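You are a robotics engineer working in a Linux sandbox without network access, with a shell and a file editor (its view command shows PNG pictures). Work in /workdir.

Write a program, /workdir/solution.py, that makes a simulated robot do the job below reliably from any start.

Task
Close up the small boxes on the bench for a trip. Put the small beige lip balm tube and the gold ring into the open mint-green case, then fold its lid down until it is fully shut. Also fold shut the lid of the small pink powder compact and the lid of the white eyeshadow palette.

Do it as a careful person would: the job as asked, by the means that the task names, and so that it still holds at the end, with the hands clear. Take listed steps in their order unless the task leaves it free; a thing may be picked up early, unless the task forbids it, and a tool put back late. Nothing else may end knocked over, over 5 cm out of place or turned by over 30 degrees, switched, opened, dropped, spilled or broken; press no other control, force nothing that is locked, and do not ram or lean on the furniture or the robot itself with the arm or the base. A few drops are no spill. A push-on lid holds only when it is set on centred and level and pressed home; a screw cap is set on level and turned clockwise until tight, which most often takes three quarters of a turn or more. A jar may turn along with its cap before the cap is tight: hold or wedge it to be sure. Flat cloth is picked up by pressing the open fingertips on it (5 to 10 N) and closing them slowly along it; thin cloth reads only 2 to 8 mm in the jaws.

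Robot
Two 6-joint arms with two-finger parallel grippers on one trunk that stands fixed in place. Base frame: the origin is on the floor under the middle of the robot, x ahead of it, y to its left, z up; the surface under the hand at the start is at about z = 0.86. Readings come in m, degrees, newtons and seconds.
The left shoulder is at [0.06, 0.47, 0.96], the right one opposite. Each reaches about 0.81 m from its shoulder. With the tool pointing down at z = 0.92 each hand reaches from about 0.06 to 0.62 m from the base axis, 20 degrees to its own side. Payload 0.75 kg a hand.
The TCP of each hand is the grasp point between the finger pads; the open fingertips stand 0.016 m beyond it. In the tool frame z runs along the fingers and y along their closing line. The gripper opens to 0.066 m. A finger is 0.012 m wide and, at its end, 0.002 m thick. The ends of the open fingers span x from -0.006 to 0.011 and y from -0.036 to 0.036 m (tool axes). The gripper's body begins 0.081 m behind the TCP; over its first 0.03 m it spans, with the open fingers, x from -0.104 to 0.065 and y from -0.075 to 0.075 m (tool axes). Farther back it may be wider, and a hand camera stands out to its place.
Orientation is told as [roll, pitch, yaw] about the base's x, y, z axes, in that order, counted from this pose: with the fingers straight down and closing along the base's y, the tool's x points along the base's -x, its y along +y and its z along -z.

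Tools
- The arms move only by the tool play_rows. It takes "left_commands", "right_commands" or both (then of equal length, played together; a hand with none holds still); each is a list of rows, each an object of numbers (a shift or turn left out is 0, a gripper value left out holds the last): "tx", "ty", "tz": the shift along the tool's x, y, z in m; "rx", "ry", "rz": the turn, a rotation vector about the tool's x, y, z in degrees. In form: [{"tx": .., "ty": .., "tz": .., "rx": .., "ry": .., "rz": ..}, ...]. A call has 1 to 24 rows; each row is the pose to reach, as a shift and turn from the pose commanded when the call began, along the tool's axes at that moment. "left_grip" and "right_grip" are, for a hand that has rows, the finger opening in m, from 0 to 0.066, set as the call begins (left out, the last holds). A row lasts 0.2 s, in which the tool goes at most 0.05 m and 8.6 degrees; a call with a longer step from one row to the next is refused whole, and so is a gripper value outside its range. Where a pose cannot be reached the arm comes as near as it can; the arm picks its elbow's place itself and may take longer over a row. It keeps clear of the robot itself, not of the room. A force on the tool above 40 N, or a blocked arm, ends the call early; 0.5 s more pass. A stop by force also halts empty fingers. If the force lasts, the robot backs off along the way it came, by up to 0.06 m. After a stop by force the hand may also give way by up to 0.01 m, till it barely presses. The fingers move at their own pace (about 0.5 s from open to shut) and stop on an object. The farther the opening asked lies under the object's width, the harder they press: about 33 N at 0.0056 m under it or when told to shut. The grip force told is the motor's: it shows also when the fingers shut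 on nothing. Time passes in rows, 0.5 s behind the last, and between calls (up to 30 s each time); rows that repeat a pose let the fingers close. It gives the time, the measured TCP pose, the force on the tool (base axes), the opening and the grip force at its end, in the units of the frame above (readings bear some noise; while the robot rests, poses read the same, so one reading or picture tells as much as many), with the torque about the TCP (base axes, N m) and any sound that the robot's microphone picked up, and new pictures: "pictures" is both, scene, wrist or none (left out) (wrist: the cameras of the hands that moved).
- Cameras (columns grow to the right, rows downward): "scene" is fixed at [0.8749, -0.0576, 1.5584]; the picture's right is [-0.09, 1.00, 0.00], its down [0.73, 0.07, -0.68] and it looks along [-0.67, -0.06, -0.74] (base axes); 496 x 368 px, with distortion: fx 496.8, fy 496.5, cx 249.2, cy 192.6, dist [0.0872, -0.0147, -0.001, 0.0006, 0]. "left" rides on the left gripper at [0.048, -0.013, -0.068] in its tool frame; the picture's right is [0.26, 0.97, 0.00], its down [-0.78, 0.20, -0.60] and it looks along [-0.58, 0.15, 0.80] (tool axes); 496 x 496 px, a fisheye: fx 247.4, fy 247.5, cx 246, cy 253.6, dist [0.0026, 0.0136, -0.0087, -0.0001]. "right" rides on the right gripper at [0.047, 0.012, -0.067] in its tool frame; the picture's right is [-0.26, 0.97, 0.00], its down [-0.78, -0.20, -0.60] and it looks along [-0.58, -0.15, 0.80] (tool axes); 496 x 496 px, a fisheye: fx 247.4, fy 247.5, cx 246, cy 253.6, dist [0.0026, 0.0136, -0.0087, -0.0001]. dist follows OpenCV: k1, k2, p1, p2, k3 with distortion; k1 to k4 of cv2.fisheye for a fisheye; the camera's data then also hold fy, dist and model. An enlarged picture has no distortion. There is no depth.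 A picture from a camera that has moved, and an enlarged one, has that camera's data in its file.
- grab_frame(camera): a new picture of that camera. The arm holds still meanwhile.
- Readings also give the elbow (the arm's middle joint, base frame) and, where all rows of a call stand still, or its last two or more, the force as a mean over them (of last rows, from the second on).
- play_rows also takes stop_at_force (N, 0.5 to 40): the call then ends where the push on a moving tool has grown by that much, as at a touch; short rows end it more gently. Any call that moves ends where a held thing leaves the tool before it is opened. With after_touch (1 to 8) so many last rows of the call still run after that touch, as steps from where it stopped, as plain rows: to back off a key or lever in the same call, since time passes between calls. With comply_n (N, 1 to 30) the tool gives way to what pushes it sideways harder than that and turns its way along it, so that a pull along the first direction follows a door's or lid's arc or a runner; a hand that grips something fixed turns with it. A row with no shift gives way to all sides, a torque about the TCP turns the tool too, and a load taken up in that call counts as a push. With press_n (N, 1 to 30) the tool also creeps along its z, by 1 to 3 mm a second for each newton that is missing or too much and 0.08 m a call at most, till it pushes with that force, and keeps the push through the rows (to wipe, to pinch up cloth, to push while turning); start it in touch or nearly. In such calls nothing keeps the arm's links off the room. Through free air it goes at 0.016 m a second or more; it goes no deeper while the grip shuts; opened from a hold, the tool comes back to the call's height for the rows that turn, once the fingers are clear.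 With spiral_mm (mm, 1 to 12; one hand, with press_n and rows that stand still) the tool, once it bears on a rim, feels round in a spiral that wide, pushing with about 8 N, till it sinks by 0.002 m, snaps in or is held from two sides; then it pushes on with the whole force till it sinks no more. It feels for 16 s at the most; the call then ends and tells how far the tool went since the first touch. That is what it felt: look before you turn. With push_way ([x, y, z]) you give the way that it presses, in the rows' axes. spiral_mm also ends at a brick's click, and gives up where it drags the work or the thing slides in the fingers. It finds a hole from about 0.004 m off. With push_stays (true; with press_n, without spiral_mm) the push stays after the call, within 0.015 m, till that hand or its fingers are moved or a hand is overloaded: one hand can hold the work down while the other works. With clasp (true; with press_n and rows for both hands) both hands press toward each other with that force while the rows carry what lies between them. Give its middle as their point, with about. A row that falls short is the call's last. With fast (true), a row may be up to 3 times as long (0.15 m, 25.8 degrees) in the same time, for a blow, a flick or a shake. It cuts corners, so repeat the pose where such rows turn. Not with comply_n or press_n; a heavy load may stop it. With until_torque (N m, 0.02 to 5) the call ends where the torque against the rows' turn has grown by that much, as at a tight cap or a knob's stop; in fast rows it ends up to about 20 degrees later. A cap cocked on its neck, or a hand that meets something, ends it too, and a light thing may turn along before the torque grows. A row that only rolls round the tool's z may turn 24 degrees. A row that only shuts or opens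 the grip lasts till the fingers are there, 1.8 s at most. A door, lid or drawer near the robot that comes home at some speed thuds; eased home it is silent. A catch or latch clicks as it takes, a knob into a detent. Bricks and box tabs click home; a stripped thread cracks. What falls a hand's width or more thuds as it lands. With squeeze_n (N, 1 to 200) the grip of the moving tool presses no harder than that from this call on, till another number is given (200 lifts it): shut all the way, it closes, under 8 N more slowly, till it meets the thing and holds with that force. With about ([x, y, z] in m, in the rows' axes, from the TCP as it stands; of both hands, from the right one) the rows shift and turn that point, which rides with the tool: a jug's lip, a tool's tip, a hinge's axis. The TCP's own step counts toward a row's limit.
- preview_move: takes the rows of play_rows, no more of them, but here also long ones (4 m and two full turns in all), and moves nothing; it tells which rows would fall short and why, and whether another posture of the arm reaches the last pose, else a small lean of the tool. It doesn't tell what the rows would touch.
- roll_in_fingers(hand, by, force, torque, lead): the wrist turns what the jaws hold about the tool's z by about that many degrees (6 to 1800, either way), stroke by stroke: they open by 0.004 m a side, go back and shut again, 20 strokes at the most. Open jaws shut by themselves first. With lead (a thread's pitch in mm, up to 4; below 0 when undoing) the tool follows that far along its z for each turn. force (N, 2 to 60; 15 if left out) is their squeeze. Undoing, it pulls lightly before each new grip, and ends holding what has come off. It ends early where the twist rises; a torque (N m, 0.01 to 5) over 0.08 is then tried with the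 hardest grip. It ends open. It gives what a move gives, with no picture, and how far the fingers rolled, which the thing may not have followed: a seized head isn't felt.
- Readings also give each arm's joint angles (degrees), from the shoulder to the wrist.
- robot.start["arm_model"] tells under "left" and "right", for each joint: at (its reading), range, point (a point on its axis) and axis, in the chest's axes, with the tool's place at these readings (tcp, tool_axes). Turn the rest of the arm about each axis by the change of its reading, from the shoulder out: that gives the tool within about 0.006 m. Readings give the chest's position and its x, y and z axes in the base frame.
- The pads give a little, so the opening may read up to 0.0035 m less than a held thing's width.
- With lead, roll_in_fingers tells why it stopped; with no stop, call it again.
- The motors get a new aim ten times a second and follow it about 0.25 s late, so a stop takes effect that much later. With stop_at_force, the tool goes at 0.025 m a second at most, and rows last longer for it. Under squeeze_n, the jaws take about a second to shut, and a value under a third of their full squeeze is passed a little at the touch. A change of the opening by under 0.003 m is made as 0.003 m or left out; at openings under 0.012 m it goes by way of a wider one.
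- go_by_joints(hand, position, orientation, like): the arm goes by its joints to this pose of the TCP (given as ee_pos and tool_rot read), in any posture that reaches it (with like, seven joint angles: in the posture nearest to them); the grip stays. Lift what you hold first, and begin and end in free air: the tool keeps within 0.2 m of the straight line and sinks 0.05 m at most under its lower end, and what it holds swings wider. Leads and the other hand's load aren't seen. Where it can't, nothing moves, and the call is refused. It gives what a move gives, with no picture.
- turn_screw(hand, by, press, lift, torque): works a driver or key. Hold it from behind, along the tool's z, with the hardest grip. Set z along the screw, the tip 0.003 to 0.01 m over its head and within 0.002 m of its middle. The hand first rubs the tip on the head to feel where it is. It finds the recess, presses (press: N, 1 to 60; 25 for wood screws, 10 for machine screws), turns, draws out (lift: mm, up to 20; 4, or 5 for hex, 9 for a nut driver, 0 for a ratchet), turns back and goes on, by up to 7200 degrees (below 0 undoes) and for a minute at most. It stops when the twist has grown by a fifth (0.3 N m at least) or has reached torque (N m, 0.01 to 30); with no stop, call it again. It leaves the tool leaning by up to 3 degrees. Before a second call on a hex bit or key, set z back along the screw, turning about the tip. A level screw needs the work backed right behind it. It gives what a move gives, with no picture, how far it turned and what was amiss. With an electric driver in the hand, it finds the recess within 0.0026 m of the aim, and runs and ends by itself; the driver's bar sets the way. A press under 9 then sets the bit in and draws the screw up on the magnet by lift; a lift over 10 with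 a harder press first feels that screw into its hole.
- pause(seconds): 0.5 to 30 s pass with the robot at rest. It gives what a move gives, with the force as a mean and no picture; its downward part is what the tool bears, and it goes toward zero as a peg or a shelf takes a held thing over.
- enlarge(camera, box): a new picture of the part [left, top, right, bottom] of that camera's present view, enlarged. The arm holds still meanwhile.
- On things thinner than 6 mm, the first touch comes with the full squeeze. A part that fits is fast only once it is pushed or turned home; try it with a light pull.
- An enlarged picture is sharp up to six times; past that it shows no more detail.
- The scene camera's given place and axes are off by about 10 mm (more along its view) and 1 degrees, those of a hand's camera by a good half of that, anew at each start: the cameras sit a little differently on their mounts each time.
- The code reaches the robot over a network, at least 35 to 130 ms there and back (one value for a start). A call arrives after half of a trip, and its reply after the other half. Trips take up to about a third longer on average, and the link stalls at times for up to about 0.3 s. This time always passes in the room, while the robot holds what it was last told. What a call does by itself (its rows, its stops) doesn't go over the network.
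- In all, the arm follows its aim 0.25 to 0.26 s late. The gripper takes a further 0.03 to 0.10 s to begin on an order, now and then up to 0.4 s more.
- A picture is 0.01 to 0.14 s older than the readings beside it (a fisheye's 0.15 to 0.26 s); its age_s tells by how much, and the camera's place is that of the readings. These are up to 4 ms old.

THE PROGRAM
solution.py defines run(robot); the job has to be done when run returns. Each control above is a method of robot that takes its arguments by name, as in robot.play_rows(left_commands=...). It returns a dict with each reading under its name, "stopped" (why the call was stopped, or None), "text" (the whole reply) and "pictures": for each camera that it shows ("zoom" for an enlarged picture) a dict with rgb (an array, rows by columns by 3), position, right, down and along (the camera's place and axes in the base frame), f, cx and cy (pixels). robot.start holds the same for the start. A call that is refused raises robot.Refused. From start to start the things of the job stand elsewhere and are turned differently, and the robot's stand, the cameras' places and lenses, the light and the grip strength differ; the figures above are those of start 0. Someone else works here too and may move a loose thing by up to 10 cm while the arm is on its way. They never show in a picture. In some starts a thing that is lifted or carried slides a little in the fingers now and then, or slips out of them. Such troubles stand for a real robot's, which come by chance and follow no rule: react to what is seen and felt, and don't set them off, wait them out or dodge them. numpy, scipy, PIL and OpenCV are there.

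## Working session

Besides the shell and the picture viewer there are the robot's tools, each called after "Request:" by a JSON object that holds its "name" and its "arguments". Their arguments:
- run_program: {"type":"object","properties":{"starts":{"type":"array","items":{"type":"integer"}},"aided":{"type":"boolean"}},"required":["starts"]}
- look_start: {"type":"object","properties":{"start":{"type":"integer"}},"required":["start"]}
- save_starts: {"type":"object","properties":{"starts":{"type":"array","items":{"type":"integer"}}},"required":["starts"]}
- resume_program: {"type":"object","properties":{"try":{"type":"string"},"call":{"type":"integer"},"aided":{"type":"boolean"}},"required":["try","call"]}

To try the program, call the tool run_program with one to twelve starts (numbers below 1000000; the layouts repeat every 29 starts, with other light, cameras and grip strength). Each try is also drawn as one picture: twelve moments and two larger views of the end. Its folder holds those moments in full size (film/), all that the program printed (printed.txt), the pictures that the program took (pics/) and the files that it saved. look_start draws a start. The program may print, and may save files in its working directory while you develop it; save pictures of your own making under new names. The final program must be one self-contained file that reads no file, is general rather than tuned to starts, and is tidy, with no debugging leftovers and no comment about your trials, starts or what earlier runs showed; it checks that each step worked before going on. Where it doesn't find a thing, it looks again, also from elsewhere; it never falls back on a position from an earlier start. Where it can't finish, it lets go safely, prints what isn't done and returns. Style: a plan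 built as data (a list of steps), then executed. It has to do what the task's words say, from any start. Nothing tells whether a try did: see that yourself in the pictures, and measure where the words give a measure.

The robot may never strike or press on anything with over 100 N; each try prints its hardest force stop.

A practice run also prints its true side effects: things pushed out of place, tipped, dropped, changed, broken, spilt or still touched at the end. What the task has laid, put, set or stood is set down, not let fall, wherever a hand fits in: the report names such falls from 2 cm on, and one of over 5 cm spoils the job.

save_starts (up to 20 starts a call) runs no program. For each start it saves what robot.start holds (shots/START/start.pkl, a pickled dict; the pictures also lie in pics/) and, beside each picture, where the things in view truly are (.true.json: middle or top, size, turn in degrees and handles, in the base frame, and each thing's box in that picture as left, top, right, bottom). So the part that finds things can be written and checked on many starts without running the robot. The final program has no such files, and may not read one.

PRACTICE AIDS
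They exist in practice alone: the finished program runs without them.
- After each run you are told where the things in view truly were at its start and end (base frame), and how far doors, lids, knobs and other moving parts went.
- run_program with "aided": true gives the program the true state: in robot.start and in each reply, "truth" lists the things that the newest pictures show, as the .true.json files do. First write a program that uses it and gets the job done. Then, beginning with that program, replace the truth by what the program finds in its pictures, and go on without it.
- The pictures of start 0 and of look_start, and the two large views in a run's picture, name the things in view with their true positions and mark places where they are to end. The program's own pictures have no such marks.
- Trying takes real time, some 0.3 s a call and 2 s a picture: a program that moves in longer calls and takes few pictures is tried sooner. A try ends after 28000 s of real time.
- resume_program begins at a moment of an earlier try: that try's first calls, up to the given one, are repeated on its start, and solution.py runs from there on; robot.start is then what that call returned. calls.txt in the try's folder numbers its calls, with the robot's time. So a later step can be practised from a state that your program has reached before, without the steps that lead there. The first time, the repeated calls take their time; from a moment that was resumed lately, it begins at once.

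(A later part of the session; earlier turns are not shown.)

```bash
cd /workdir; cat src/30_vision.py
```

```text
# ---------------------------------------------------------------- pictures

@dataclass
class Outline:
    """Points on a thing's expected edges, with the part, pixel, outward normal and cue of each."""
    points: np.ndarray
    part: np.ndarray
    on_lid: np.ndarray
    pixels: np.ndarray
    normals: np.ndarray
    cues: np.ndarray

    def only(self, keep):
        return Outline(*(column[keep] for column in vars(self).values()))

    def __len__(self):
        return len(self.points)


class Picture:
    """A hand camera's picture: its lens, and colour cues taken relative to the bench's wood."""

    CUES = ('green', 'pale', 'pink', 'beige', 'gold', 'not gold', 'red', 'not red', 'light', 'dark', 'finger')
    WIDEST = np.radians(60)

    def __init__(self, shot):
        self.rgb = np.asarray(shot['rgb'], np.float32)
        self.focal = np.array((shot['f'], shot['fy']))
        self.centre = np.array((shot['cx'], shot['cy']))
        self.lens = np.r_[np.asarray(shot['dist'])[::-1], 1]
        axes = Rotation.from_matrix(np.c_[shot['right'], shot['down'], shot['along']])
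        self.stated = frame(axes.as_matrix(), shot['position'])
        rows, columns = np.indices(self.rgb.shape[:2])
        self.clear = np.hypot(columns - self.centre[0], rows - self.centre[1]) < self.WIDEST * shot['f']

        smooth = cv2.GaussianBlur(self.rgb, (0, 0), 0.7) + 4
        redness, blueness = (np.log(smooth[..., k] / smooth[..., 1]) for k in (0, 2))
        wooden = (redness > 0.12) & (redness < 0.5) & (blueness < -0.2) & (smooth[..., 1] > 60) & self.clear
        wood = np.median(self.rgb[wooden if wooden.any() else self.clear], axis=0)
        r, g, b = np.moveaxis(self.rgb / wood, 2, 0)
        self.redness = redness - np.log((wood[0] + 4) / (wood[1] + 4))
        self.blueness = blueness - np.log((wood[2] + 4) / (wood[1] + 4))
        self.light = (r + g + b) / 3
        pale = (self.blueness + 0.1 * np.log(self.light + 0.02)) / 0.22
        pink = (self.blueness + 0.6 * self.redness + 0.1 * np.log(self.light + 0.02)) / 0.18
        beige = (b - (r + g) / 2 + 0.3 * self.light) / 0.2
        gold = np.minimum((self.redness / 2 - self.blueness) / 0.25, 1.2)
        green, red, light = (g - r) / 0.45, self.redness / 0.4, self.light / 0.5
        self.cues = np.float32([green, pale, pink, beige, gold, -gold, red, -red, light, -light,
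                                -np.minimum(self.light, 0.75) / 0.3])

    def project(self, camera, points):
        rays = (np.asarray(points) - camera[:3, 3]) @ camera[:3, :3]
        aside = np.linalg.norm(rays[..., :2], axis=-1, keepdims=True) + 1e-12
        angle = np.arctan2(aside, rays[..., 2:])
        bend = np.polyval(self.lens, np.minimum(angle, 1.3) ** 2)
        return self.centre + self.focal * rays[..., :2] * angle * bend / aside

    def ray(self, camera, pixel):
        offset = (pixel - self.centre) / self.focal
        angles = np.linspace(0, 1.3, 60)
        angle = np.interp(np.linalg.norm(offset), angles * np.polyval(self.lens, angles ** 2), angles)
        return camera[:3, :3] @ np.r_[np.sin(angle) * unit(offset + 1e-12), np.cos(angle)]

    def lookup(self, image, pixels, *channel):
        columns = np.clip(np.rint(pixels[..., 0]).astype(int), 0, self.rgb.shape[1] - 1)
        rows = np.clip(np.rint(pixels[..., 1]).astype(int), 0, self.rgb.shape[0] - 1)
        return image[(*channel, rows, columns)]

    def shows(self, pixels):
        inside = (pixels > 3).all(axis=-1) & (pixels < np.array(self.rgb.shape[1::-1]) - 4).all(axis=-1)
        return inside & self.lookup(self.clear, pixels)

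    def hide(self, camera, solid):
        """Leaves out what lies behind a solid, such as a finger."""
        rim = self.project(camera, Silhouette(solid, camera[:3, 3]).samples(0.01)[0])
        mask = cv2.fillPoly(np.zeros(self.clear.shape, np.uint8), [np.int32(np.rint(rim))], 1)
        self.clear &= cv2.dilate(mask, np.ones((9, 9), np.uint8)) == 0

    def outline(self, camera, parts, frames, spacing=0.011):
        """The edges of these parts that no other of them hides or runs into.

        A lid's edge by the hinge is much the same at any angle, so it is counted to the first part, the body.
        """
        eye = camera[:3, 3]
        shapes = [Silhouette(place(frames[part.on_lid], part.points), eye) for part in parts]
        lid_between = (place(np.linalg.inv(frames[1]), eye)[2] > 0)
        columns = []
        for number, (part, shape) in enumerate(zip(parts, shapes)):
            points, outward = shape.samples(spacing)
            beside = points + outward * 0.014 * np.linalg.norm(points - eye, axis=1, keepdims=True)
            keep = np.ones(len(points), bool)
            for other, cover in zip(parts, shapes):
                merges = part.solid and other.solid and other is not part and other.cue == part.cue
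                if merges or (not part.solid and other.on_lid and lid_between):
                    keep &= ~cover.covers(points) & ~cover.covers(beside)
            into_part = np.linalg.inv(frames[part.on_lid])
            own = part.lit_edge(place(into_part, points), place(into_part, eye))
            points = place(frames[part.on_lid], own)
            pixels = self.project(camera, points)
            along = self.project(camera, points + 1e-4 * np.cross(outward, unit(points - eye))) - pixels
            normals = unit(along[:, ::-1] * (-1, 1))
            on_lid, cues = np.full(len(own), part.on_lid), np.full(len(own), self.CUES.index(part.cue))
            numbers = np.where(on_lid & (own[:, 0] > -0.012), 0, number)
            columns.append([column[keep] for column in (own, numbers, on_lid, pixels, normals, cues)])
        return Outline(*map(np.concatenate, zip(*columns)))

    def best_shift(self, outline, reach):
        """How well the outline matches at its best shift of up to `reach` pixels, and that shift."""
        length = len(outline)
        outline = outline.only(np.linspace(0, len(outline) - 1, min(len(outline), 110)).astype(int))
        steps = np.arange(-reach, reach + 1, 2)
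        shifts = np.stack(np.meshgrid(steps, steps), axis=-1).reshape(-1, 1, 2)
        pixels = outline.pixels + shifts
        inner, outer = (self.lookup(self.cues, pixels + side * outline.normals, outline.cues) for side in (-2, 2))
        match = length * (self.shows(pixels) * (np.clip(inner - outer, -0.3, 1) - 0.2)).mean(axis=1)
        return match.max(), shifts[match.argmax(), 0]

    def edges(self, outline, reach):
        """For each point of an outline, the pixel of the strongest edge near it, and whether there is one."""
        offsets = np.arange(-reach - 3, reach + 3.1, 0.5)
        pixels = outline.pixels[:, None] + outline.normals[:, None] * offsets[:, None]
        channel = np.broadcast_to(outline.cues[:, None], pixels.shape[:2])
        profile = map_coordinates(self.cues, [channel, pixels[..., 1], pixels[..., 0]], order=1, mode='nearest')
        fall = -7 * gaussian_filter1d(profile, 2, axis=1, order=1)
        nearness = np.exp(-0.5 * (offsets / reach) ** 2) * (np.abs(offsets) <= reach)
        peak = np.clip((fall * nearness).argmax(axis=1), 1, len(offsets) - 2)
        before, top, after = (fall[np.arange(len(peak)), peak + k] for k in (-1, 0, 1))
        between = np.clip((before - after) / np.minimum(2 * (before - 2 * top + after), -1e-6), -1, 1)
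        found = outline.pixels + outline.normals * (offsets[peak] + between / 2)[:, None]
        return found, (top > 0.25) & (top >= np.maximum(before, after)) & self.shows(found)

    def sign_map(self, sign):
        """Where the picture has the colour that gives a thing away."""
        blur = cv2.GaussianBlur(self.light, (0, 0), 8)
        return self.clear & {
            'green': (self.redness < -0.38) & (self.blueness < 0.4) & (self.light > 0.4),
            'pink': (self.blueness > 0.14) & (self.blueness < 0.42) & (self.redness > -0.09) & (self.light > 0.6),
            'pale': (self.blueness > 0.2) & (self.redness > -0.3) & (self.redness < 0.2),
            'beige': (self.blueness > 0.1) & (self.redness > -0.3) & (self.light > np.maximum(blur + 0.08, 0.9)),
            'gold': self.blueness - cv2.GaussianBlur(self.blueness, (0, 0), 8) < -0.13,
        }[sign]


@dataclass
class Fit:
    """An estimate after a picture, and how far it is from the one before, in squared standard deviations.

    For each part it counts the outline's points: all of them, those in view, and those that lie on an edge.
    """
    mean: np.ndarray
    cov: np.ndarray
    surprise: float
    expected: np.ndarray
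    seen: np.ndarray
    hits: np.ndarray

    @property
    def share(self):
        return self.hits.sum() / max(self.seen.sum(), 1)

    @property
    def evidence(self):
        return 2 * self.hits.sum() - self.seen.sum()


def fit(picture, mean, cov, active, scene, parts, start, reaches, wanted=None):
    """Moves a Gaussian estimate, from `start` on, until the parts' outline lies on the picture's edges.

    `scene(state)` gives the camera's pose and the parts' frames; only the `active` entries bear on it.
    """
    def misfit(state, outline, found):
        camera, frames = scene(state)
        points = np.where(outline.on_lid[:, None], place(frames[1], outline.points), place(frames[0], outline.points))
        return ((picture.project(camera, points) - found) * outline.normals).sum(axis=1)

    prior = np.linalg.inv(cov[np.ix_(active, active)])
    state = start.copy()
    for reach in reaches:
        camera, frames = scene(state)
        whole = picture.outline(camera, parts, frames)
        outline = whole.only(picture.shows(whole.pixels) & (wanted(whole) if wanted else True))
        if len(outline) < 12:
            return Fit(mean, cov, np.inf, *np.zeros((3, len(parts))))
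        found, usable = picture.edges(outline, reach)
        errors = misfit(state, outline, found)
        slopes = np.transpose([(misfit(state + 1e-5 * np.eye(len(state))[k], outline, found) - errors) / 1e-5
                               for k in active])
        step = np.zeros(len(active))
        for _ in range(4):
            weights = usable / (1 + ((errors + slopes @ step) / max(reach / 4, 0.6)) ** 2) / max(reach / 3, 1.2) ** 2
            information = prior + slopes.T @ (slopes * weights[:, None])
            step = -np.linalg.solve(information, prior @ (state - mean)[active] + slopes.T @ (weights * errors))
        state[active] += step
    hits = usable & (np.abs(errors + slopes @ step) < reach / 2)
    change = (state - mean)[active]
    gain = cov[:, active] @ prior
    cov = cov - gain @ (cov[np.ix_(active, active)] - np.linalg.inv(information)) @ gain.T
    counts = [np.bincount(numbers, minlength=len(parts)) for numbers in (whole.part, outline.part, outline.part[hits])]
    return Fit(mean + gain @ change, (cov + cov.T) / 2, change @ prior @ change, *counts)
```

```bash
cd /workdir; cat src/40_bench.py
```

```text
# ---------------------------------------------------------------- what is known of the bench

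def alike(where, other, slack):
    """Whether two places of a thing are much the same."""
    apart = where - other
    return np.linalg.norm(apart[:2]) < slack and np.cos(np.radians(apart[2])) > 0.8 and abs(apart[3]) < 15


class Bench:
    """One joint estimate of the bench's height, the things' places and the errors of the arms' joints."""

    HEIGHT, OPEN_LID = 0.86, 100
    OFFSET_SPREAD = np.array((1.5, 1.0, 1.0, 3.0, 3.0, 3.0))
    PLAY_SPREAD = np.array((0.15, 0.4, 0.4, 0.2, 0.35, 0.3))
    MOVED_SPREAD = np.array((0.03, 0.03, 20, 8))
    CLEAR_SHARE = 0.72

    def __init__(self, sides):
        spreads = {'height': [0.003]}
        for side in sides:
            spreads[side, 'offset'], spreads[side, 'play'] = self.OFFSET_SPREAD, self.PLAY_SPREAD
        spreads.update({thing: self.MOVED_SPREAD for thing in (*THINGS, UPENDED_TUBE)})
        ends = np.cumsum([len(spread) for spread in spreads.values()])
        self.slot = {key: np.arange(end - len(spreads[key]), end) for key, end in zip(spreads, ends)}
        self.cov = np.diag(np.concatenate(list(spreads.values())) ** 2)
        self.mean = np.zeros(len(self.cov))
        self.mean[0] = self.HEIGHT
        self.mean[[self.slot[thing][3] for thing in (*THINGS, UPENDED_TUBE)]] = self.OPEN_LID
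        self.known, self.touched = set(), set()

    @property
    def height(self):
        return self.mean[0]

    def where(self, thing):
        return self.mean[self.slot[thing]]

    def body(self, thing):
        return thing.frames(self.where(thing), self.height)[0]

    def clearance(self, points, but=None):
        """How near these points come to the things on the bench."""
        nearest = 1.0
        for thing in self.known - {but}:
            if np.linalg.norm(points[:, :2] - self.where(thing)[:2], axis=1).min() < thing.size.max():
                own = [place(np.linalg.inv(pose), points) for pose in thing.frames(self.where(thing), self.height)]
                nearest = min([nearest] + [part.distance(own[part.on_lid]).min() for part in thing.parts if part.solid])
        return nearest

    def joint_error(self, side, state=None):
        state = self.mean if state is None else state
        return state[self.slot[side, 'offset']] + state[self.slot[side, 'play']]

    def loosen_play(self, side, travel):
        """The further a joint has turned, the less its last seen play holds."""
        slot, kept = self.slot[side, 'play'], np.ones(len(self.mean))
        kept[slot] = 0.95 * np.exp(-np.abs(travel) / 8)
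        self.mean = self.mean * kept
        self.cov = self.cov * np.outer(kept, kept)
        self.cov[slot, slot] += (1 - kept[slot] ** 2) * self.PLAY_SPREAD ** 2

    def unsettle(self, box, lid_angle):
        """Takes note that a box is being handled: its lid goes to about this angle, and it may shift."""
        slot = self.slot[box]
        self.mean[slot[3]] = lid_angle
        self.cov[slot, slot] += (self.MOVED_SPREAD / (4, 4, 4, 2)) ** 2
        self.touched.add(box)

    def _view(self, arm, thing):
        def scene(state):
            return arm.camera(state), thing.frames(state[self.slot[thing]], state[0])
        return scene

    def _on_bench(self, camera, picture, pixel, height):
        ray = picture.ray(camera, pixel)
        return (camera[:3, 3] + ray * (self.height + height - camera[2, 3]) / min(ray[2], -0.05))[:2]

    def expects(self, arm, picture, thing):
        """Whether the thing's place is known, and the picture takes in enough of its outline there."""
        camera, frames = self._view(arm, thing)(self.mean)
        shown = picture.shows(picture.outline(camera, thing.parts, frames).pixels)
        return thing in self.known and shown.sum() > min(0.4 * len(shown), 100)

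    def _clues(self, arm, picture, thing):
        """Places on the bench near the camera that have the thing's colour, the likeliest first."""
        camera, spots = arm.camera(self.mean), []
        heat = cv2.GaussianBlur(np.float32(picture.sign_map(thing.sign)), (0, 0), 150 * thing.size[:2].min() + 2)
        while heat.max() > 0.04 and len(spots) < 8:
            peak = cv2.minMaxLoc(heat)[3]
            spot = self._on_bench(camera, picture, peak, thing.size[2])
            away = np.linalg.norm(np.r_[spot, self.height] - camera[:3, 3])
            cv2.circle(heat, peak, int(np.clip(130 * thing.size[0] / away, 16, 45)), 0, -1)
            if np.linalg.norm(spot - camera[:2, 3]) < 0.27:
                spots.append(spot)
        return spots

    def _match(self, arm, picture, thing, guesses, slack, afresh):
        """Tries guesses at a thing's place, each shifted by up to `slack`; gives the best fit that convinces."""
        slot, scene, camera = self.slot[thing], self._view(arm, thing), arm.camera(self.mean)
        ranked = []
        for guess in guesses:
            middle = np.r_[guess[:2], self.height + thing.size[2]]
            outline = picture.outline(camera, thing.parts, thing.frames(guess, self.height))
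            reach = 2 * int(min(picture.focal[0] * slack / np.linalg.norm(middle - camera[:3, 3]), 36) / 2 + 1)
            score, shift = picture.best_shift(outline, reach)
            spot = self._on_bench(camera, picture, picture.project(camera, middle) + shift, thing.size[2])
            ranked.append((score, np.r_[spot, guess[2:]]))
        active = np.r_[0, self.slot[arm.side, 'offset'], self.slot[arm.side, 'play'], slot]
        loose = self.cov.copy()
        loose[slot], loose[:, slot] = 0, 0
        loose[slot, slot] = self.MOVED_SPREAD ** 2
        distinct, fits = [], []
        for _, guess in sorted(ranked, key=lambda entry: -entry[0]):
            if len(distinct) < 6 and not any(alike(guess, other, slack) for other in distinct):
                distinct.append(guess)
        for guess in distinct:
            start = self.mean.copy()
            start[slot] = guess
            fits.append(fit(picture, start, loose, active, scene, thing.parts, start, (10, 8, 6, 4, 3, 3)))
        fits = [found for found in fits if self._convincing(picture, thing, scene, found, afresh)]
        if not fits:
            return None
        best = max(fits, key=lambda found: found.evidence)
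        if thing in self.known:
            best.mean[slot[2]] += 360 * round((self.mean - best.mean)[slot[2]] / 360)
            unmoved = fit(picture, self.mean, self.cov, active, scene, thing.parts, best.mean, (3, 3))
            if unmoved.share > best.share - 0.04 and unmoved.surprise < best.surprise + 20:
                return unmoved
        return best

    def _convincing(self, picture, thing, scene, found, afresh):
        """Whether enough of the outline was met, and the colours and the lid's angle suit the thing."""
        in_view = found.seen.sum() > (0.6 * found.expected.sum() if afresh else min(0.4 * found.expected.sum(), 100))
        if not in_view or found.share < thing.least_shares[afresh] or found.surprise > 50:
            return False
        camera, frames = scene(found.mean)

        def colours(points):
            pixels = picture.project(camera, place(frames[0], points))
            return [picture.lookup(image, pixels) for image in (picture.redness, picture.blueness, picture.light)]

        if thing is RING:
            stone = colours(thing.parts[2].points.mean(axis=0))[0]
            return stone > 0.2 and (not afresh or stone + found.share > 1)
        if thing in (TUBE, UPENDED_TUBE):
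            back = np.linspace((-0.38, 0, 1), (0.38, 0, 1), 9) * thing.size - Z * 0.005
            red, blue, light = np.sort(colours(back))
            plain = light[2] > 0.6 * light[-2] and blue[-2] - blue[1] < 0.22 and 0.06 < blue[4] < 0.45
            red_around, blue_around, _ = colours(plate(thing.size[0] + 0.025, 0.05, 0.023, 0.004))
            on_wood = ((red_around > red[4] + 0.04) & (blue_around < blue[4] - 0.05)).mean() > 0.7
            return plain and (not afresh or on_wood and light[4] > 0.9)
        supported = (found.hits >= 0.45 * found.seen - (3 if afresh else 0.08 * found.expected)).all()
        lid_seen = found.hits[1] > 0.3 * found.expected[1]
        return supported and (lid_seen or not afresh) and -6 < found.mean[self.slot[thing]][3] < 125

    def _follow(self, arm, picture, thing):
        """Finds a known thing near where it was. From afar the tube's two ends are easily mixed up."""
        swings = (0, -8, 8, 180, 172, 188) if thing is TUBE else (0, -8, 8)
        lifts = (0, -5, 5) if thing in self.touched else (0,)
        guesses = [self.where(thing) + (0, 0, swing, lift) for swing, lift in product(swings, lifts)]
        return self._match(arm, picture, thing, guesses, 0.02, afresh=False)

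    def _search(self, arm, picture, thing):
        """Finds a thing anywhere in the picture. A shut box hides its hinge, so that is taken to face as it did."""
        heading, lid = self.where(thing)[2:]
        swings = range(-30, 31, 10) if lid < 15 else range(0, 360, 15)
        lids = (3, 35, 70, self.OPEN_LID) if thing in self.touched else (self.OPEN_LID,)
        guesses = [np.r_[spot, heading + swing, angle]
                   for spot, swing, angle in product(self._clues(arm, picture, thing), swings, lids)]
        return self._match(arm, picture, thing, guesses, 0.45 * thing.size[:2].max(), afresh=True)

    def locate(self, arm, picture, thing, widely):
        """Takes in a thing's place, if it is clearly near where it was or, `widely`, anywhere in the picture."""
        found = self._follow(arm, picture, thing) if self.expects(arm, picture, thing) else None
        if not found or found.share < self.CLEAR_SHARE:
            rivals = [found, self._search(arm, picture, thing)] if widely else []
            found = max(filter(None, rivals), key=lambda rival: rival.evidence, default=None)
        if found:
            self.mean, self.cov = found.mean, found.cov
            self.known.add(thing)
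        return bool(found)

    def _at_rim(self, arm, picture, start, end):
        """Points level with the case's rim and this far out from it, and how much redder and bluer than usual."""
        grid = MM * np.array(list(product(range(-50, 51), range(-65, 66), [0])))
        outward = replace(CASE.parts[0], wall=np.inf).distance(grid + Z * CASE.size[2] / 2)
        pixels = picture.project(arm.camera(self.mean), place(self.body(CASE), grid + Z * CASE.size[2]))
        keep = (start < outward) & (outward < end) & picture.shows(pixels)
        red, blue = (picture.lookup(image, pixels[keep]) for image in (picture.redness, picture.blueness))
        return grid[keep], red - np.median(red), blue - np.median(blue)

    def contents(self, arm, picture):
        """The things that show in the open case, by how their colours differ from its green, and their y in it."""
        points, red, blue = self._at_rim(arm, picture, -np.inf, -0.0065)
        signs = ((TUBE, (red > 0.26) & (blue > -0.1), 300), (RING, blue < -0.18, 35))
        return {thing: points[mask, 1].mean() for thing, mask, least_area in signs if mask.sum() > least_area}

    def overhang(self, arm, picture):
        """Where gold hangs out over the case's rim, in the case's axes; None if it doesn't."""
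        points, _, blue = self._at_rim(arm, picture, 0, 0.011)
        gold = points[blue < -0.22]
        return gold.mean(axis=0) if len(gold) > 20 else None
```

```bash
cd /workdir; cat src/50_arm.py src/70_plan.py
```

```text
# ---------------------------------------------------------------- the arms

class Arm:
    """One arm. Its poses are true ones: the readings, corrected by the estimated joint errors."""

    TURNING = [0, 1, 3, 4, 5, 6]
    LEAST_ELBOW, LEAST_WRIST = 24, 20
    EASY_STRETCH, SAFE_STRETCH = 0.55, 0.585
    FULL_LAG = np.array((0.08, 0.8, 0.45, 0.18, 0.25, 0.13))

    def __init__(self, robot, side, bench, readings):
        self.robot, self.side, self.bench, self.readings = robot, side, bench, readings
        model = robot.start['arm_model'][side]
        chest = frame(np.transpose(readings['chest axes']), readings['chest position'])
        self.zero, self.limits, points, axes = (np.array(model[key], float)[self.TURNING]
                                                for key in ('at', 'range', 'point', 'axis'))
        self.limits += (3, -3)
        self.limits[[2, 4], 0] = self.LEAST_ELBOW, self.LEAST_WRIST
        self.points, self.axes = place(chest, points), unit(axes @ chest[:3, :3].T)
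        self.tool = chest @ frame(Rotation.from_matrix(np.transpose(model['tool_axes'])).as_matrix(), model['tcp'])
        self.shoulder, self.wrist = self.points[1], place(np.linalg.inv(self.tool), self.points[4])
        self.mount = np.linalg.inv(self.read_pose) @ Picture(robot.start['pictures'][side]).stated
        self.mount_known = False
        self.load = None
        self.joints_at_picture = self.joints
        self.lag = np.zeros(6)
        self.clicks = 0

    # readings

    @property
    def joints(self):
        return np.array(self.readings[self.side + '_joint angles'])[self.TURNING]

    @property
    def opening(self):
        return self.readings[self.side + '_opening']

    @property
    def holds(self):
        return self.load is not None and abs(self.opening - self.load.width) < 0.006

    @property
    def read_pose(self):
        rotation = Rotation.from_euler('xyz', self.readings[self.side + '_tool_rot'], degrees=True).as_matrix()
        return frame(rotation * (-1, 1, -1), self.readings[self.side + '_ee_pos'])

    @property
    def pose(self):
        return self.displacement(self.joints, self.bench.joint_error(self.side)) @ self.read_pose

    def camera(self, state):
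        return self.displacement(self.joints, self.bench.joint_error(self.side, state)) @ self.read_pose @ self.mount

    # kinematics

    def links(self, joints):
        poses = [np.eye(4)]
        for axis, point, angle in zip(self.axes, self.points, joints - self.zero):
            rotation = turn(axis, angle)
            poses.append(poses[-1] @ frame(rotation, point - rotation @ point))
        return poses

    def forward(self, joints):
        return self.links(joints)[-1] @ self.tool

    def displacement(self, joints, change):
        return self.forward(joints + change) @ np.linalg.inv(self.forward(joints))

    def solve(self, pose, seed=None):
        """The joint readings that give this pose, and whether they lie within the arm's easy range."""
        error = self.bench.joint_error(self.side)
        joints = self.natural(pose) if seed is None else seed + error
        for _ in range(25):
            links = self.links(joints)
            now = links[-1] @ self.tool
            miss = (step_between(now, pose).reshape(2, 3) @ now[:3, :3].T * [[300], [1]]).ravel()
            if np.abs(miss).max() < 0.02:
                break
            axes = np.array([link[:3, :3] @ axis for link, axis in zip(links, self.axes)])
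            levers = now[:3, 3] - [place(link, point) for link, point in zip(links, self.points)]
            slopes = np.c_[np.radians(300) * np.cross(axes, levers), axes].T
            step = np.linalg.solve(slopes.T @ slopes + 1e-3 * np.eye(6), slopes.T @ miss)
            joints = joints + step * min(1, 30 / np.abs(step).max())
            joints[2] = max(joints[2], 6)
        joints = (joints - error + 180) % 360 - 180
        within = (joints > self.limits[:, 0]).all() and (joints < self.limits[:, 1]).all()
        return joints, bool(within and np.abs(miss).max() < 0.1)

    def natural(self, pose):
        """An elbow-up posture that points at the pose."""
        reach = pose[:3, 3] - self.points[0]
        waist = np.degrees(np.arctan2(reach[1], reach[0])) * self.axes[0, 2]
        joints = np.array((waist, 10, 70, 0, 90, 0))
        across = self.forward(joints)[:3, :2].T @ pose[:3, 1]
        joints[5] = np.degrees(np.arctan2(-across[0], across[1])) * np.sign(self.axes[5] @ self.tool[:3, 2])
        return joints

    def strain(self, pose):
        """A cost that grows as a pose takes the arm toward its full stretch."""
        stretch = np.linalg.norm(place(pose, self.wrist) - self.shoulder)
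        return (max(stretch - self.EASY_STRETCH, 0) / 0.02) ** 2 + 100 * (stretch > self.SAFE_STRETCH + 0.012)

    def raised(self, pose, height):
        """The pose at this height or higher, drawn in toward the shoulder if it would be out of reach there."""
        if pose[2, 3] >= height:
            return pose
        pose = shifted(pose, Z * (height - pose[2, 3]))
        span = place(pose, self.wrist) - self.shoulder
        excess = np.linalg.norm(span[:2]) - np.sqrt(self.SAFE_STRETCH ** 2 - span[2] ** 2)
        return shifted(pose, -max(excess, 0) * unit(span * (1, 1, 0)))

    # pictures

    def picture(self, shot=None):
        """A new picture with the fingers left out. The first one also tells how the camera truly sits."""
        picture = Picture(shot or self.robot.grab_frame(camera=self.side)['pictures'][self.side])
        if not self.mount_known and self.opening > 0.06:
            self.find_mount(picture)
        for side in (1, -1):
            picture.hide(self.mount, finger(side, self.opening))
        self.bench.loosen_play(self.side, self.joints - self.joints_at_picture)
        self.joints_at_picture = self.joints
        return picture

    def find_mount(self, picture):
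        parts = [Part(finger(side, self.opening, FINGER_SECTIONS[:2]), 'finger') for side in (1, -1)]

        def scene(state):
            return self.mount @ nudge(state), (np.eye(4), np.eye(4))

        def near_tips(outline):
            return outline.points[:, 2] > -0.02

        cov = np.diag([0.005] * 3 + [0.35] * 3) ** 2
        found = fit(picture, np.zeros(6), cov, np.arange(6), scene, parts, np.zeros(6),
                    (45, 30, 20, 12, 8, 5, 3, 3), near_tips)
        if found.share > 0.7:
            self.mount, self.mount_known = scene(found.mean)[0], True

    # motion

    def send(self, rows, grip=None, **options):
        if grip is not None:
            options[self.side + '_grip'] = float(grip)
        reply = self.robot.play_rows(**{self.side + '_commands': rows}, **options)
        self.readings.update(reply)
        self.clicks += 'click' in str(reply.get('heard'))
        if reply['stopped']:
            raise Trouble(reply['stopped'])

    def drag(self, travel):
        """Friction makes each joint trail its aim, on the side that it came from."""
        self.lag = np.clip(self.lag + 8 * travel, -self.FULL_LAG, self.FULL_LAG)

    def trace(self, waypoints, pace=0.03, grip=None):
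        """Goes straight from waypoint to waypoint, at most `pace` metres a row, aiming ahead by the joints' lag."""
        error, joints, aims = self.bench.joint_error(self.side), self.solve(self.pose, self.joints)[0], []
        for pose in [self.pose] + way_through([self.pose, *waypoints], pace):
            before, joints = joints, self.solve(pose, joints)[0]
            self.drag(joints - before)
            aims.append(self.displacement(joints + error, self.lag - error) @ pose)
        aims[1:] = way_through(aims, 0.045)
        for first in range(0, len(aims) - 1, 24):
            steps = [step_between(aims[first], aim).tolist() for aim in aims[first + 1:first + 25]]
            self.send([dict(zip(('tx', 'ty', 'tz', 'rx', 'ry', 'rz'), step)) for step in steps], grip)

    def settle(self, pose, within=0.0015):
        """Goes to a pose near by, and works off what the soft joints leave of the move; height counts half."""
        for _ in range(4):
            miss = np.linalg.norm((pose - self.pose)[:3, 3] * (1, 1, 0.5))
            if miss < within and np.linalg.norm(step_between(self.pose, pose)[3:]) < 1.2:
                return
            self.trace([pose], pace=0.012)
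        if np.linalg.norm((pose - self.pose)[:3, 3]) > 0.007:
            raise Trouble('the hand does not get to its place')

    def swing(self, pose, floor, grip=None):
        """Goes by the joints to a pose, with the TCP no lower than `floor` on the way."""
        start, goal = self.joints, self.solve(pose)[0]
        error, count = self.bench.joint_error(self.side), int(np.abs(goal - start).max() / 5) + 1
        way = [self.forward(joints + error) for joints in np.linspace(start, goal, count + 1)[1:]]
        self.trace([self.raised(pose, floor) for pose in way], 0.04, grip)

    def bear_down(self, force):
        """Presses straight down."""
        before = self.joints
        self.send([{}] * 8, press_n=force, push_way=(-self.read_pose[2, :3]).tolist())
        self.drag(self.joints - before)

    def touch_down(self, pose):
        """Comes down to about this pose, feeling for what bears the hand there; tells how much higher that is."""
        self.settle(shifted(pose, Z * 0.012))
        self.trace([shifted(self.pose, Z * -0.004)])
        height = np.inf
        while height - self.pose[2, 3] > 0.0015:
            height = self.pose[2, 3]
            self.bear_down(3)
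            if self.pose[2, 3] < pose[2, 3] - 0.01:
                raise Trouble('nothing is where the hand was to touch down')
        return self.pose[2, 3] - pose[2, 3]

    def set_fingers(self, opening, **options):
        self.send([{}] * 4, opening, **options)


# ---------------------------------------------------------------- the plan

@dataclass
class Step:
    """What is to be done to a thing, how to see that it is, and what has to be in the case before."""
    task: str
    thing: Thing
    action: Callable
    check: Callable
    packed: tuple = ()


PLAN = [
    Step('put the lip balm tube into the case', TUBE, Worker.stow, Worker.is_stowed),
    Step('put the ring into the case', RING, Worker.stow, Worker.is_stowed),
    Step('shut the case', CASE, Worker.shut, Worker.is_shut, packed=(TUBE, RING)),
    Step('shut the powder compact', COMPACT, Worker.shut, Worker.is_shut),
    Step('shut the eyeshadow palette', PALETTE, Worker.shut, Worker.is_shut),
]
ATTEMPTS = 7


def carry_out(worker, step, refused):
    """Checks and acts by turns till the step is seen to be done."""
    if not all(thing in worker.stowed for thing in step.packed):
        return False
    worker.setbacks = 0
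    for attempt in range(ATTEMPTS + 1):
        try:
            if step.check(worker, step.thing):
                return True
            if attempt < ATTEMPTS:
                step.action(worker, step.thing)
        except (Trouble, refused) as trouble:
            print(f'{step.task}: {trouble}')
            worker.recover()
    return False


def run(robot):
    worker = Worker(robot)
    undone = [step.task for step in PLAN if not carry_out(worker, step, robot.Refused)]
    for arm in worker.arms:
        with suppress(Trouble):
            worker.park(arm)
    print('Not done: ' + '; '.join(undone) if undone else 'All done.')
```

```bash
cd /workdir; cat src/60_work.py
```

```text
# ---------------------------------------------------------------- the work

@dataclass
class Option:
    """One way to do something: an arm, the poses that it takes, how much speaks against it, and its settings."""
    arm: Arm
    poses: list
    awkwardness: float
    how: tuple = ()

    @property
    def cost(self):
        return self.awkwardness + max(map(self.arm.strain, self.poses))


def cheapest(options):
    for option in sorted(options, key=lambda option: option.cost):
        if option.cost < 100 and all(option.arm.solve(pose)[1] for pose in option.poses):
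            return option
    raise OutOfReach('no hand can get there')


class Load:
    """A thing in the fingers: the tool's pose where it is taken, and its own pose in the tool's axes."""

    SLIDE_SPREAD = np.array((0.005, 0.0007, 0.003, 2, 8, 2))

    def __init__(self, thing, body, taken_at):
        self.thing, self.taken_at, self.hold = thing, taken_at, np.linalg.inv(taken_at) @ body
        self.width = round(np.ptp(self.points[:, 1]), 3)
        self.approach_opening = min(self.width + 0.026, WIDE_OPEN)

    @property
    def points(self):
        return place(self.hold, self.thing.points)

    def measure(self, picture, mount):
        """Takes in how far it has slid in the fingers, by its outline against the case's green."""
        parts = [replace(part, cue='red' if part.solid else 'not red', shaded_end=0) for part in self.thing.parts]

        def scene(slide):
            return mount, (nudge(slide) @ self.hold,) * 2

        fits = [fit(picture, np.zeros(6), np.diag(self.SLIDE_SPREAD ** 2), np.arange(6), scene, parts,
                    np.array((along, 0, 0, 0, swing, 0), float), (24, 16, 10, 6, 6))
                for along, swing in product((0, -0.008, 0.008), (0, -15, 15))]
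        best = max(fits, key=lambda found: found.evidence - found.surprise)
        if best.share > 0.75:
            self.hold = scene(best.mean)[1][0]


class Worker:
    """The two arms at the bench, and what they can do there."""

    TRAVEL = 0.175
    STATIONS = ((0.38, -0.08), (0.38, 0.1), (0.42, -0.26), (0.42, 0.26), (0.27, -0.1), (0.27, 0.12), (0.5, -0.08),
                (0.5, 0.1), (0.28, -0.3), (0.28, 0.32), (0.54, -0.36), (0.54, 0.36))
    CASE_FLOOR = 0.004
    TILTED_LID, RESTING_LID = 70, 3
    PRESSES = (8, 12, 16, 19, 22, 25, 28, 30)

    def __init__(self, robot):
        readings = dict(robot.start)
        self.bench = Bench(('left', 'right'))
        self.arms = [Arm(robot, side, self.bench, readings) for side in ('left', 'right')]
        for arm in self.arms:
            arm.picture(robot.start['pictures'][arm.side])
        self.stowed, self.overhang, self.latched = {}, None, set()
        self.setbacks, self.tried = 0, Counter()

    def choose(self, thing, options):
        """The cheapest way to get at a thing. Ways taken before cost more, so that a new attempt differs."""
        options = list(options)
        for option in options:
            option.awkwardness += self.tried[thing, option.arm, option.how]
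        choice = cheapest(options)
        self.tried[thing, choice.arm, choice.how] += 1
        return choice

    # getting about

    def crowding(self, pose, points, but):
        """A cost for how near these points of a hand in this pose come to the things on the bench."""
        clearance = self.bench.clearance(place(pose, points), but)
        return (max(0.008 - clearance, 0) / 0.003) ** 2 + 100 * (clearance < -0.003)

    def rise(self, arm):
        floor = self.bench.height + self.TRAVEL
        if arm.pose[2, 3] < floor - 0.01:
            arm.trace([arm.raised(arm.pose, floor)])
        return floor

    def park(self, arm):
        pose = frame(attitude(0), (arm.shoulder[0] + 0.22, 0.9 * arm.shoulder[1], self.bench.height + 0.24))
        if np.linalg.norm(arm.pose[:3, 3] - pose[:3, 3]) > 0.05:
            arm.swing(pose, self.rise(arm), WIDE_OPEN)

    def go(self, arm, pose, grip):
        """Takes a hand over everything on the bench and down to a pose, once the other hand has made way."""
        self.park(next(other for other in self.arms if other is not arm))
        floor = self.rise(arm)
        arm.swing(arm.raised(pose, floor), floor, grip)
        arm.trace([pose])

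    def recover(self):
        """Sets down what is still held where it came from, and takes the hands up and out of everything."""
        self.setbacks += 1
        for arm in self.arms:
            if arm.holds:
                with suppress(Trouble):
                    self.carry(arm, shifted(arm.load.taken_at, Z * 0.045))
                    arm.touch_down(arm.load.taken_at)
            with suppress(Trouble):
                if arm.load or arm.opening < 0.03:
                    self.let_go(arm)
                self.rise(arm)

    # looking

    def view(self, spot, distance, heading):
        """Holds a camera toward a spot on the bench, from about this heading."""
        options = []
        for arm, swing, lean in product(self.arms, range(-60, 61, 15), (12, 20, 28, 36)):
            target = arm.mount[:3, 3] + distance * turn(Y, -10) @ Z
            pose = posed(attitude(heading + swing, lean), target, np.r_[spot, self.bench.height + 0.015])
            options.append(Option(arm, [pose], (swing / 30) ** 2 + (lean / 25) ** 2))
        choice = cheapest(options)
        self.go(choice.arm, choice.poses[0], WIDE_OPEN)
        return choice.arm

    def look(self, arm, wanted, around=False):
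        """Takes a picture and brings the bench up to date; gives the picture if it shows the wanted thing."""
        picture, bench, held = arm.picture(), self.bench, arm.load and arm.load.thing
        if held:
            arm.load.measure(picture, arm.mount)
            picture.hide(arm.mount, arm.load.points)
        seen = bench.locate(arm, picture, wanted, widely=True)
        for thing in THINGS:
            if thing not in (wanted, held, *self.stowed):
                due = thing not in bench.known or bench.expects(arm, picture, thing)
                bench.locate(arm, picture, thing, widely=around and due)
        return picture if seen else None

    def find(self, thing):
        """Looks at a thing from near by, and over the whole bench if it isn't there; gives arm and picture."""
        heading, stations = (0, 35, -35)[self.setbacks % 3], self.STATIONS
        if thing in self.bench.known:
            last = self.bench.where(thing)[:2].copy()
            stations = [None, last, *sorted(stations, key=lambda spot: np.linalg.norm(spot - last))]
        for spot in stations:
            with suppress(OutOfReach):
                if spot is None or self.look(self.view(spot, 0.27, heading), thing, around=True):
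                    arm = self.view(self.bench.where(thing)[:2], 0.21, heading)
                    picture = self.look(arm, thing, around=True)
                    if picture:
                        return arm, picture
        self.bench.known.discard(thing)
        if thing in BOXES:
            self.bench.touched.add(thing)
        raise Trouble(f'the {thing.name} is not to be seen')

    def check_place(self, arm, thing, leeway):
        """A last look at a thing that the hand is close to."""
        before = self.bench.where(thing).copy()
        if not self.look(arm, thing) or not alike(self.bench.where(thing), before, leeway):
            raise Trouble(f'the {thing.name} is not where it was')

    # putting things into the case

    def grasp(self, thing, swing, lean):
        """The load that a thing is when it is taken with the fingertips on the bench."""
        body, level = self.bench.body(thing), Z * thing.size[2] / 2
        pose = posed(attitude(self.bench.where(thing)[2] + swing, lean), TIP - level + Z * 0.001, place(body, level))
        return Load(thing, body, resting(pose, gripper(0), self.bench.height))

    def placings(self, arm, load, lean):
        """Ways to set a load down in the free half of the case; each has the pose there and one above the rim."""
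        body, heading = self.bench.body(CASE), self.bench.where(CASE)[2]
        taken = sum(self.stowed.values())
        middle = place(load.hold, Z * load.thing.size[2] / 2)
        points = np.vstack([gripper(load.width + 0.005), load.points])
        halves = [-np.sign(taken)] if taken else [0] if load.width > 0.04 else [1, -1]
        for half, ahead, swing, tip, side in product(halves, (0, 0.004), (0, -12, 12), (0, 8), (0, -10, 10, -20, 20)):
            pose = posed(attitude(heading + swing, lean + tip, side), middle, place(body, (ahead, half * 0.017, 0)))
            pose = resting(pose, points, self.bench.height + self.CASE_FLOOR)
            above = shifted(pose, Z * (CASE.size[2] - self.CASE_FLOOR + 0.008))
            askew = (swing / 20) ** 2 + (tip / 7) ** 2 + (side / 12) ** 2
            yield Option(arm, [pose, above], askew + self.crowding(pose, points, but=load.thing))

    def grasps(self, thing):
        """Ways to take a thing, end to end if need be, rated also by how well it then goes into the case."""
        for arm, lean, crosswise in product(self.arms, (12, 18, 24), (0, 90)):
            later = min(option.cost for option in self.placings(arm, self.grasp(thing, crosswise, lean), lean))
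            for swing in crosswise + np.array(thing.grasps):
                load = self.grasp(thing, swing, lean)
                turning = 1 - np.cos(np.radians(self.bench.where(thing)[2] + swing - self.bench.where(CASE)[2]))
                crowding = self.crowding(load.taken_at, gripper(load.approach_opening), but=thing)
                cost = later + turning + (lean / 24) ** 2 + crosswise / 15 + crowding
                yield Option(arm, [load.taken_at, shifted(load.taken_at, Z * 0.06)], cost, (swing, lean))

    def pick(self, thing):
        """Takes a thing off the bench; gives the arm and the lean of its fingers."""
        choice = self.choose(thing, self.grasps(thing))
        arm = choice.arm
        self.go(arm, choice.poses[1], WIDE_OPEN)
        self.check_place(arm, thing, 0.03)
        arm.settle(shifted(self.grasp(thing, *choice.how).taken_at, Z * 0.028), within=0.003)
        self.check_place(arm, thing, 0.012)
        load = self.grasp(thing, *choice.how)
        arm.set_fingers(load.approach_opening)
        if arm.touch_down(load.taken_at) > 0.01:
            raise Trouble(f'the fingers do not get down beside the {thing.name}')
        self.take_hold(arm, load)
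        return arm, choice.how[1]

    def take_hold(self, arm, load):
        arm.set_fingers(0, squeeze_n=15)
        arm.set_fingers(0)
        arm.load = load
        self.check_hold(arm)

    def check_hold(self, arm):
        if not arm.holds:
            raise Trouble(f'the fingers do not hold the {arm.load.thing.name}')

    def carry(self, arm, pose):
        """Takes the load across to a pose, as low as the things on the way allow."""
        points = np.vstack([gripper(arm.load.width), arm.load.points])
        for extra in (0, 0.045, 0.085):
            ends = [arm.raised(end, pose[2, 3] + extra) for end in (arm.pose, pose)]
            if all(self.bench.clearance(place(on_way, points), but=arm.load.thing) > 0.003
                   for on_way in way_through(ends, 0.01)):
                break
        arm.settle(ends[0], within=0.004)
        arm.trace([ends[1], pose], pace=0.02)
        self.check_hold(arm)

    def let_go(self, arm):
        arm.load = None
        arm.set_fingers(np.clip(arm.opening + 0.008, 0.03, WIDE_OPEN), squeeze_n=200)

    def lay_flat(self, thing):
        """Takes a thing that has come to stand on end by its middle, and lays it down on the spot."""
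        self.find(thing)
        body, options = self.bench.body(thing), []
        middle = place(body, Z * thing.size[2] / 2)
        for arm, heading, lean in product(self.arms, range(-120, 121, 20), (50, 60)):
            taken, laid = (posed(attitude(heading, lean - by), TIP - Z * 0.008, middle) for by in (0, 60))
            laid = resting(laid, Load(thing, body, taken).points, self.bench.height)
            poses = [taken @ frame(origin=Z * -0.05), taken, laid]
            crowding = sum(self.crowding(pose, gripper(WIDE_OPEN), but=thing) for pose in poses)
            options.append(Option(arm, poses, (heading / 90) ** 2 + crowding, (heading, lean)))
        choice = self.choose(thing, options)
        arm, (before, taken, laid) = choice.arm, choice.poses
        self.go(arm, before, WIDE_OPEN)
        arm.settle(taken, within=0.002)
        self.bench.known.discard(thing)
        self.take_hold(arm, Load(thing, body, taken))
        arm.trace([shifted(taken, Z * 0.015), shifted(laid, Z * 0.02)], pace=0.012)
        arm.touch_down(laid)
        self.let_go(arm)

    def brush_in(self, spot):
        """Pushes what lies across the case's rim, and hangs out at this spot, back over the wall."""
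        def stroke(heading):
            core = CASE.size / 2 - CASE.parts[0].radius
            way = spot + Z * CASE.size[2] + np.outer((-0.02, 0.004), unit(np.clip(spot, -core, core) - spot))
            return [posed(attitude(heading, 12), TIP, point) for point in place(self.bench.body(CASE), way)]

        options = [Option(arm, stroke(heading), self.crowding(stroke(heading)[0], gripper(0), but=RING), (heading,))
                   for arm, heading in product(self.arms, (0, 45, -45, 90, -90))]
        choice = self.choose(RING, options)
        self.go(choice.arm, shifted(choice.poses[0], Z * 0.05), 0)
        self.check_place(choice.arm, CASE, 0.02)
        start, end = stroke(*choice.how)
        choice.arm.settle(start)
        choice.arm.trace([end, shifted(end, Z * 0.03)], pace=0.005)

    def stow(self, thing):
        if self.overhang is not None:
            return self.brush_in(self.overhang)
        try:
            self.find(thing)
        except Trouble:
            if thing is not TUBE:
                raise
            return self.lay_flat(UPENDED_TUBE)
        arm, lean = self.pick(thing)
        self.carry(arm, cheapest(self.placings(arm, arm.load, lean)).poses[1])
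        self.check_place(arm, CASE, 0.02)
        pose, above = cheapest(self.placings(arm, arm.load, lean)).poses
        arm.settle(above)
        arm.settle(shifted(pose, Z * 0.026), within=0.002)
        arm.touch_down(pose)
        if place(arm.pose, arm.load.points)[:, 2].max() > self.bench.height + CASE.size[2]:
            raise Trouble(f'the {thing.name} does not go into the case')
        self.let_go(arm)
        self.bench.known.discard(thing)
        arm.trace([shifted(pose, Z * 0.015), above], pace=0.012)

    def is_stowed(self, thing):
        view = self.find(CASE)
        self.stowed = self.bench.contents(*view)
        self.bench.known -= set(self.stowed)
        self.overhang = self.bench.overhang(*view) if RING in self.stowed else None
        if self.overhang is not None:
            del self.stowed[RING]
        return thing in self.stowed

    # shutting lids

    def astride(self, box, angle, heading, lean, short=0.0):
        """The pose, facing along the hinge, in which the fingers reach down both faces of a lid, or `short` of it."""
        lid = self.bench.body(box) @ frame(turn(Y, angle), box.pivot)
        rotation = attitude(self.bench.where(box)[2] + heading, lean, np.sign(heading) * (angle - 95))
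        along = -np.sign(heading) * (box.size[1] / 2 - 0.03)
        return posed(rotation, TIP + Z * short, place(lid, (0.02 - box.size[0], along, box.lid_top / 2)))

    def tilt(self, box):
        """Leads a lid past the upright between the fingers. Pushed from behind, a light box would slide instead.

        Far out, the fingers open wider and meet the lid ahead of where it stands, which saves some reach.
        """
        options = []
        for arm, ahead, *how in product(self.arms, (0, 12), (90, -90), (10, 20, 30, 40, 50, 60)):
            poses = [self.astride(box, angle, *how, short)
                     for angle, short in product((self.bench.where(box)[3] - ahead, self.TILTED_LID), (0.06, 0))]
            crowding = max(self.crowding(pose, gripper(WIDE_OPEN), but=box) for pose in poses)
            options.append(Option(arm, poses, ahead / 5 + (how[1] / 20) ** 2 + crowding, (ahead, *how)))
        choice = self.choose(box, options)
        arm, (ahead, *how) = choice.arm, choice.how
        self.go(arm, choice.poses[0], WIDE_OPEN)
        self.check_place(arm, box, 0.02)
        angle = self.bench.where(box)[3] - ahead
        arm.set_fingers(0.06 if ahead else 0.03)
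        arm.settle(self.astride(box, angle, *how, short=0.04), within=0.003)
        self.bench.unsettle(box, self.TILTED_LID)
        arm.settle(self.astride(box, angle, *how), within=0.002)
        arm.set_fingers(box.lid_top + 0.001)
        arm.trace([self.astride(box, angle, *how) for angle in np.linspace(angle, self.TILTED_LID, 7)[1:]], 0.007)
        arm.set_fingers(0.03)
        arm.trace([self.astride(box, self.TILTED_LID, *how, short=0.06)], pace=0.012)

    def on_lid(self, box, angle, heading, lean):
        """The pose in which the shut fingers just touch a lid at its free edge."""
        lid = self.bench.body(box) @ frame(turn(Y, angle), box.pivot)
        rotation = attitude(self.bench.where(box)[2] + heading, lean)
        pose = posed(rotation, TIP, place(lid, (0.012 - box.size[0], 0, box.lid_top)))
        points = place(np.linalg.inv(lid) @ pose, gripper(0))
        over_lid = (points[:, 0] > -box.size[0] - 0.003) & (np.abs(points[:, 1]) < box.size[1] / 2)
        return shifted(pose, lid[:3, 2] * (box.lid_top - points[over_lid, 2].min()))

    def reach_over(self, box, leans):
        """Brings shut fingers over a lid, the earlier leans preferred; gives the arm, its heading and its lean."""
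        options = []
        for arm, *how in product(self.arms, range(-60, 61, 15), leans):
            poses = [shifted(self.on_lid(box, self.bench.where(box)[3], *how), Z * 0.035), self.on_lid(box, 0, *how)]
            crowding = max(self.crowding(pose, gripper(0), but=box) for pose in poses)
            options.append(Option(arm, poses, (how[0] / 35) ** 2 + leans.index(how[1]) / 2 + crowding, tuple(how)))
        choice = self.choose(box, options)
        self.go(choice.arm, choice.poses[0], 0)
        self.check_place(choice.arm, box, 0.02)
        return choice.arm, choice.how

    def fold(self, box):
        """Leads a lid down till it rests on the catch. Flat fingers push on its edge from above, so the box stays."""
        arm, how = self.reach_over(box, leans=(42, 48, 36, 30))
        poses = [self.on_lid(box, angle, *how) for angle in np.linspace(self.bench.where(box)[3], self.RESTING_LID, 15)]
        self.bench.unsettle(box, self.RESTING_LID)
        arm.settle(shifted(poses[0], Z * 0.012), within=0.002)
        for first in (0, 5, 10):
            arm.trace(poses[first:first + 5], pace=0.007)
        arm.trace([shifted(arm.pose, Z * 0.035)], pace=0.012)

    def press(self, box):
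        """Presses a lid harder and harder near its free edge, till the catch clicks."""
        arm, how = self.reach_over(box, leans=(10, 17, 24, 31))
        pose, clicks = self.on_lid(box, self.RESTING_LID, *how), arm.clicks
        self.bench.unsettle(box, 0)
        if arm.touch_down(pose) > 0.015:
            raise Trouble(f'something keeps the lid of the {box.name} up')
        for force in self.PRESSES:
            if arm.clicks == clicks:
                arm.bear_down(force)
        arm.trace([shifted(pose, Z * 0.035)], pace=0.012)

    def shut(self, box):
        if self.bench.where(box)[3] > self.TILTED_LID + 12:
            with suppress(OutOfReach):
                self.tilt(box)
        clicks = [arm.clicks for arm in self.arms]
        try:
            if self.bench.where(box)[3] > self.RESTING_LID + 7:
                self.fold(box)
            if clicks == [arm.clicks for arm in self.arms]:
                self.press(box)
        finally:
            if clicks != [arm.clicks for arm in self.arms]:
                self.latched.add(box)

    def is_shut(self, box):
        """Whether its catch was heard and its lid is seen to be down."""
        self.find(box)
        return box in self.latched and self.bench.where(box)[3] < self.RESTING_LID + 1
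```

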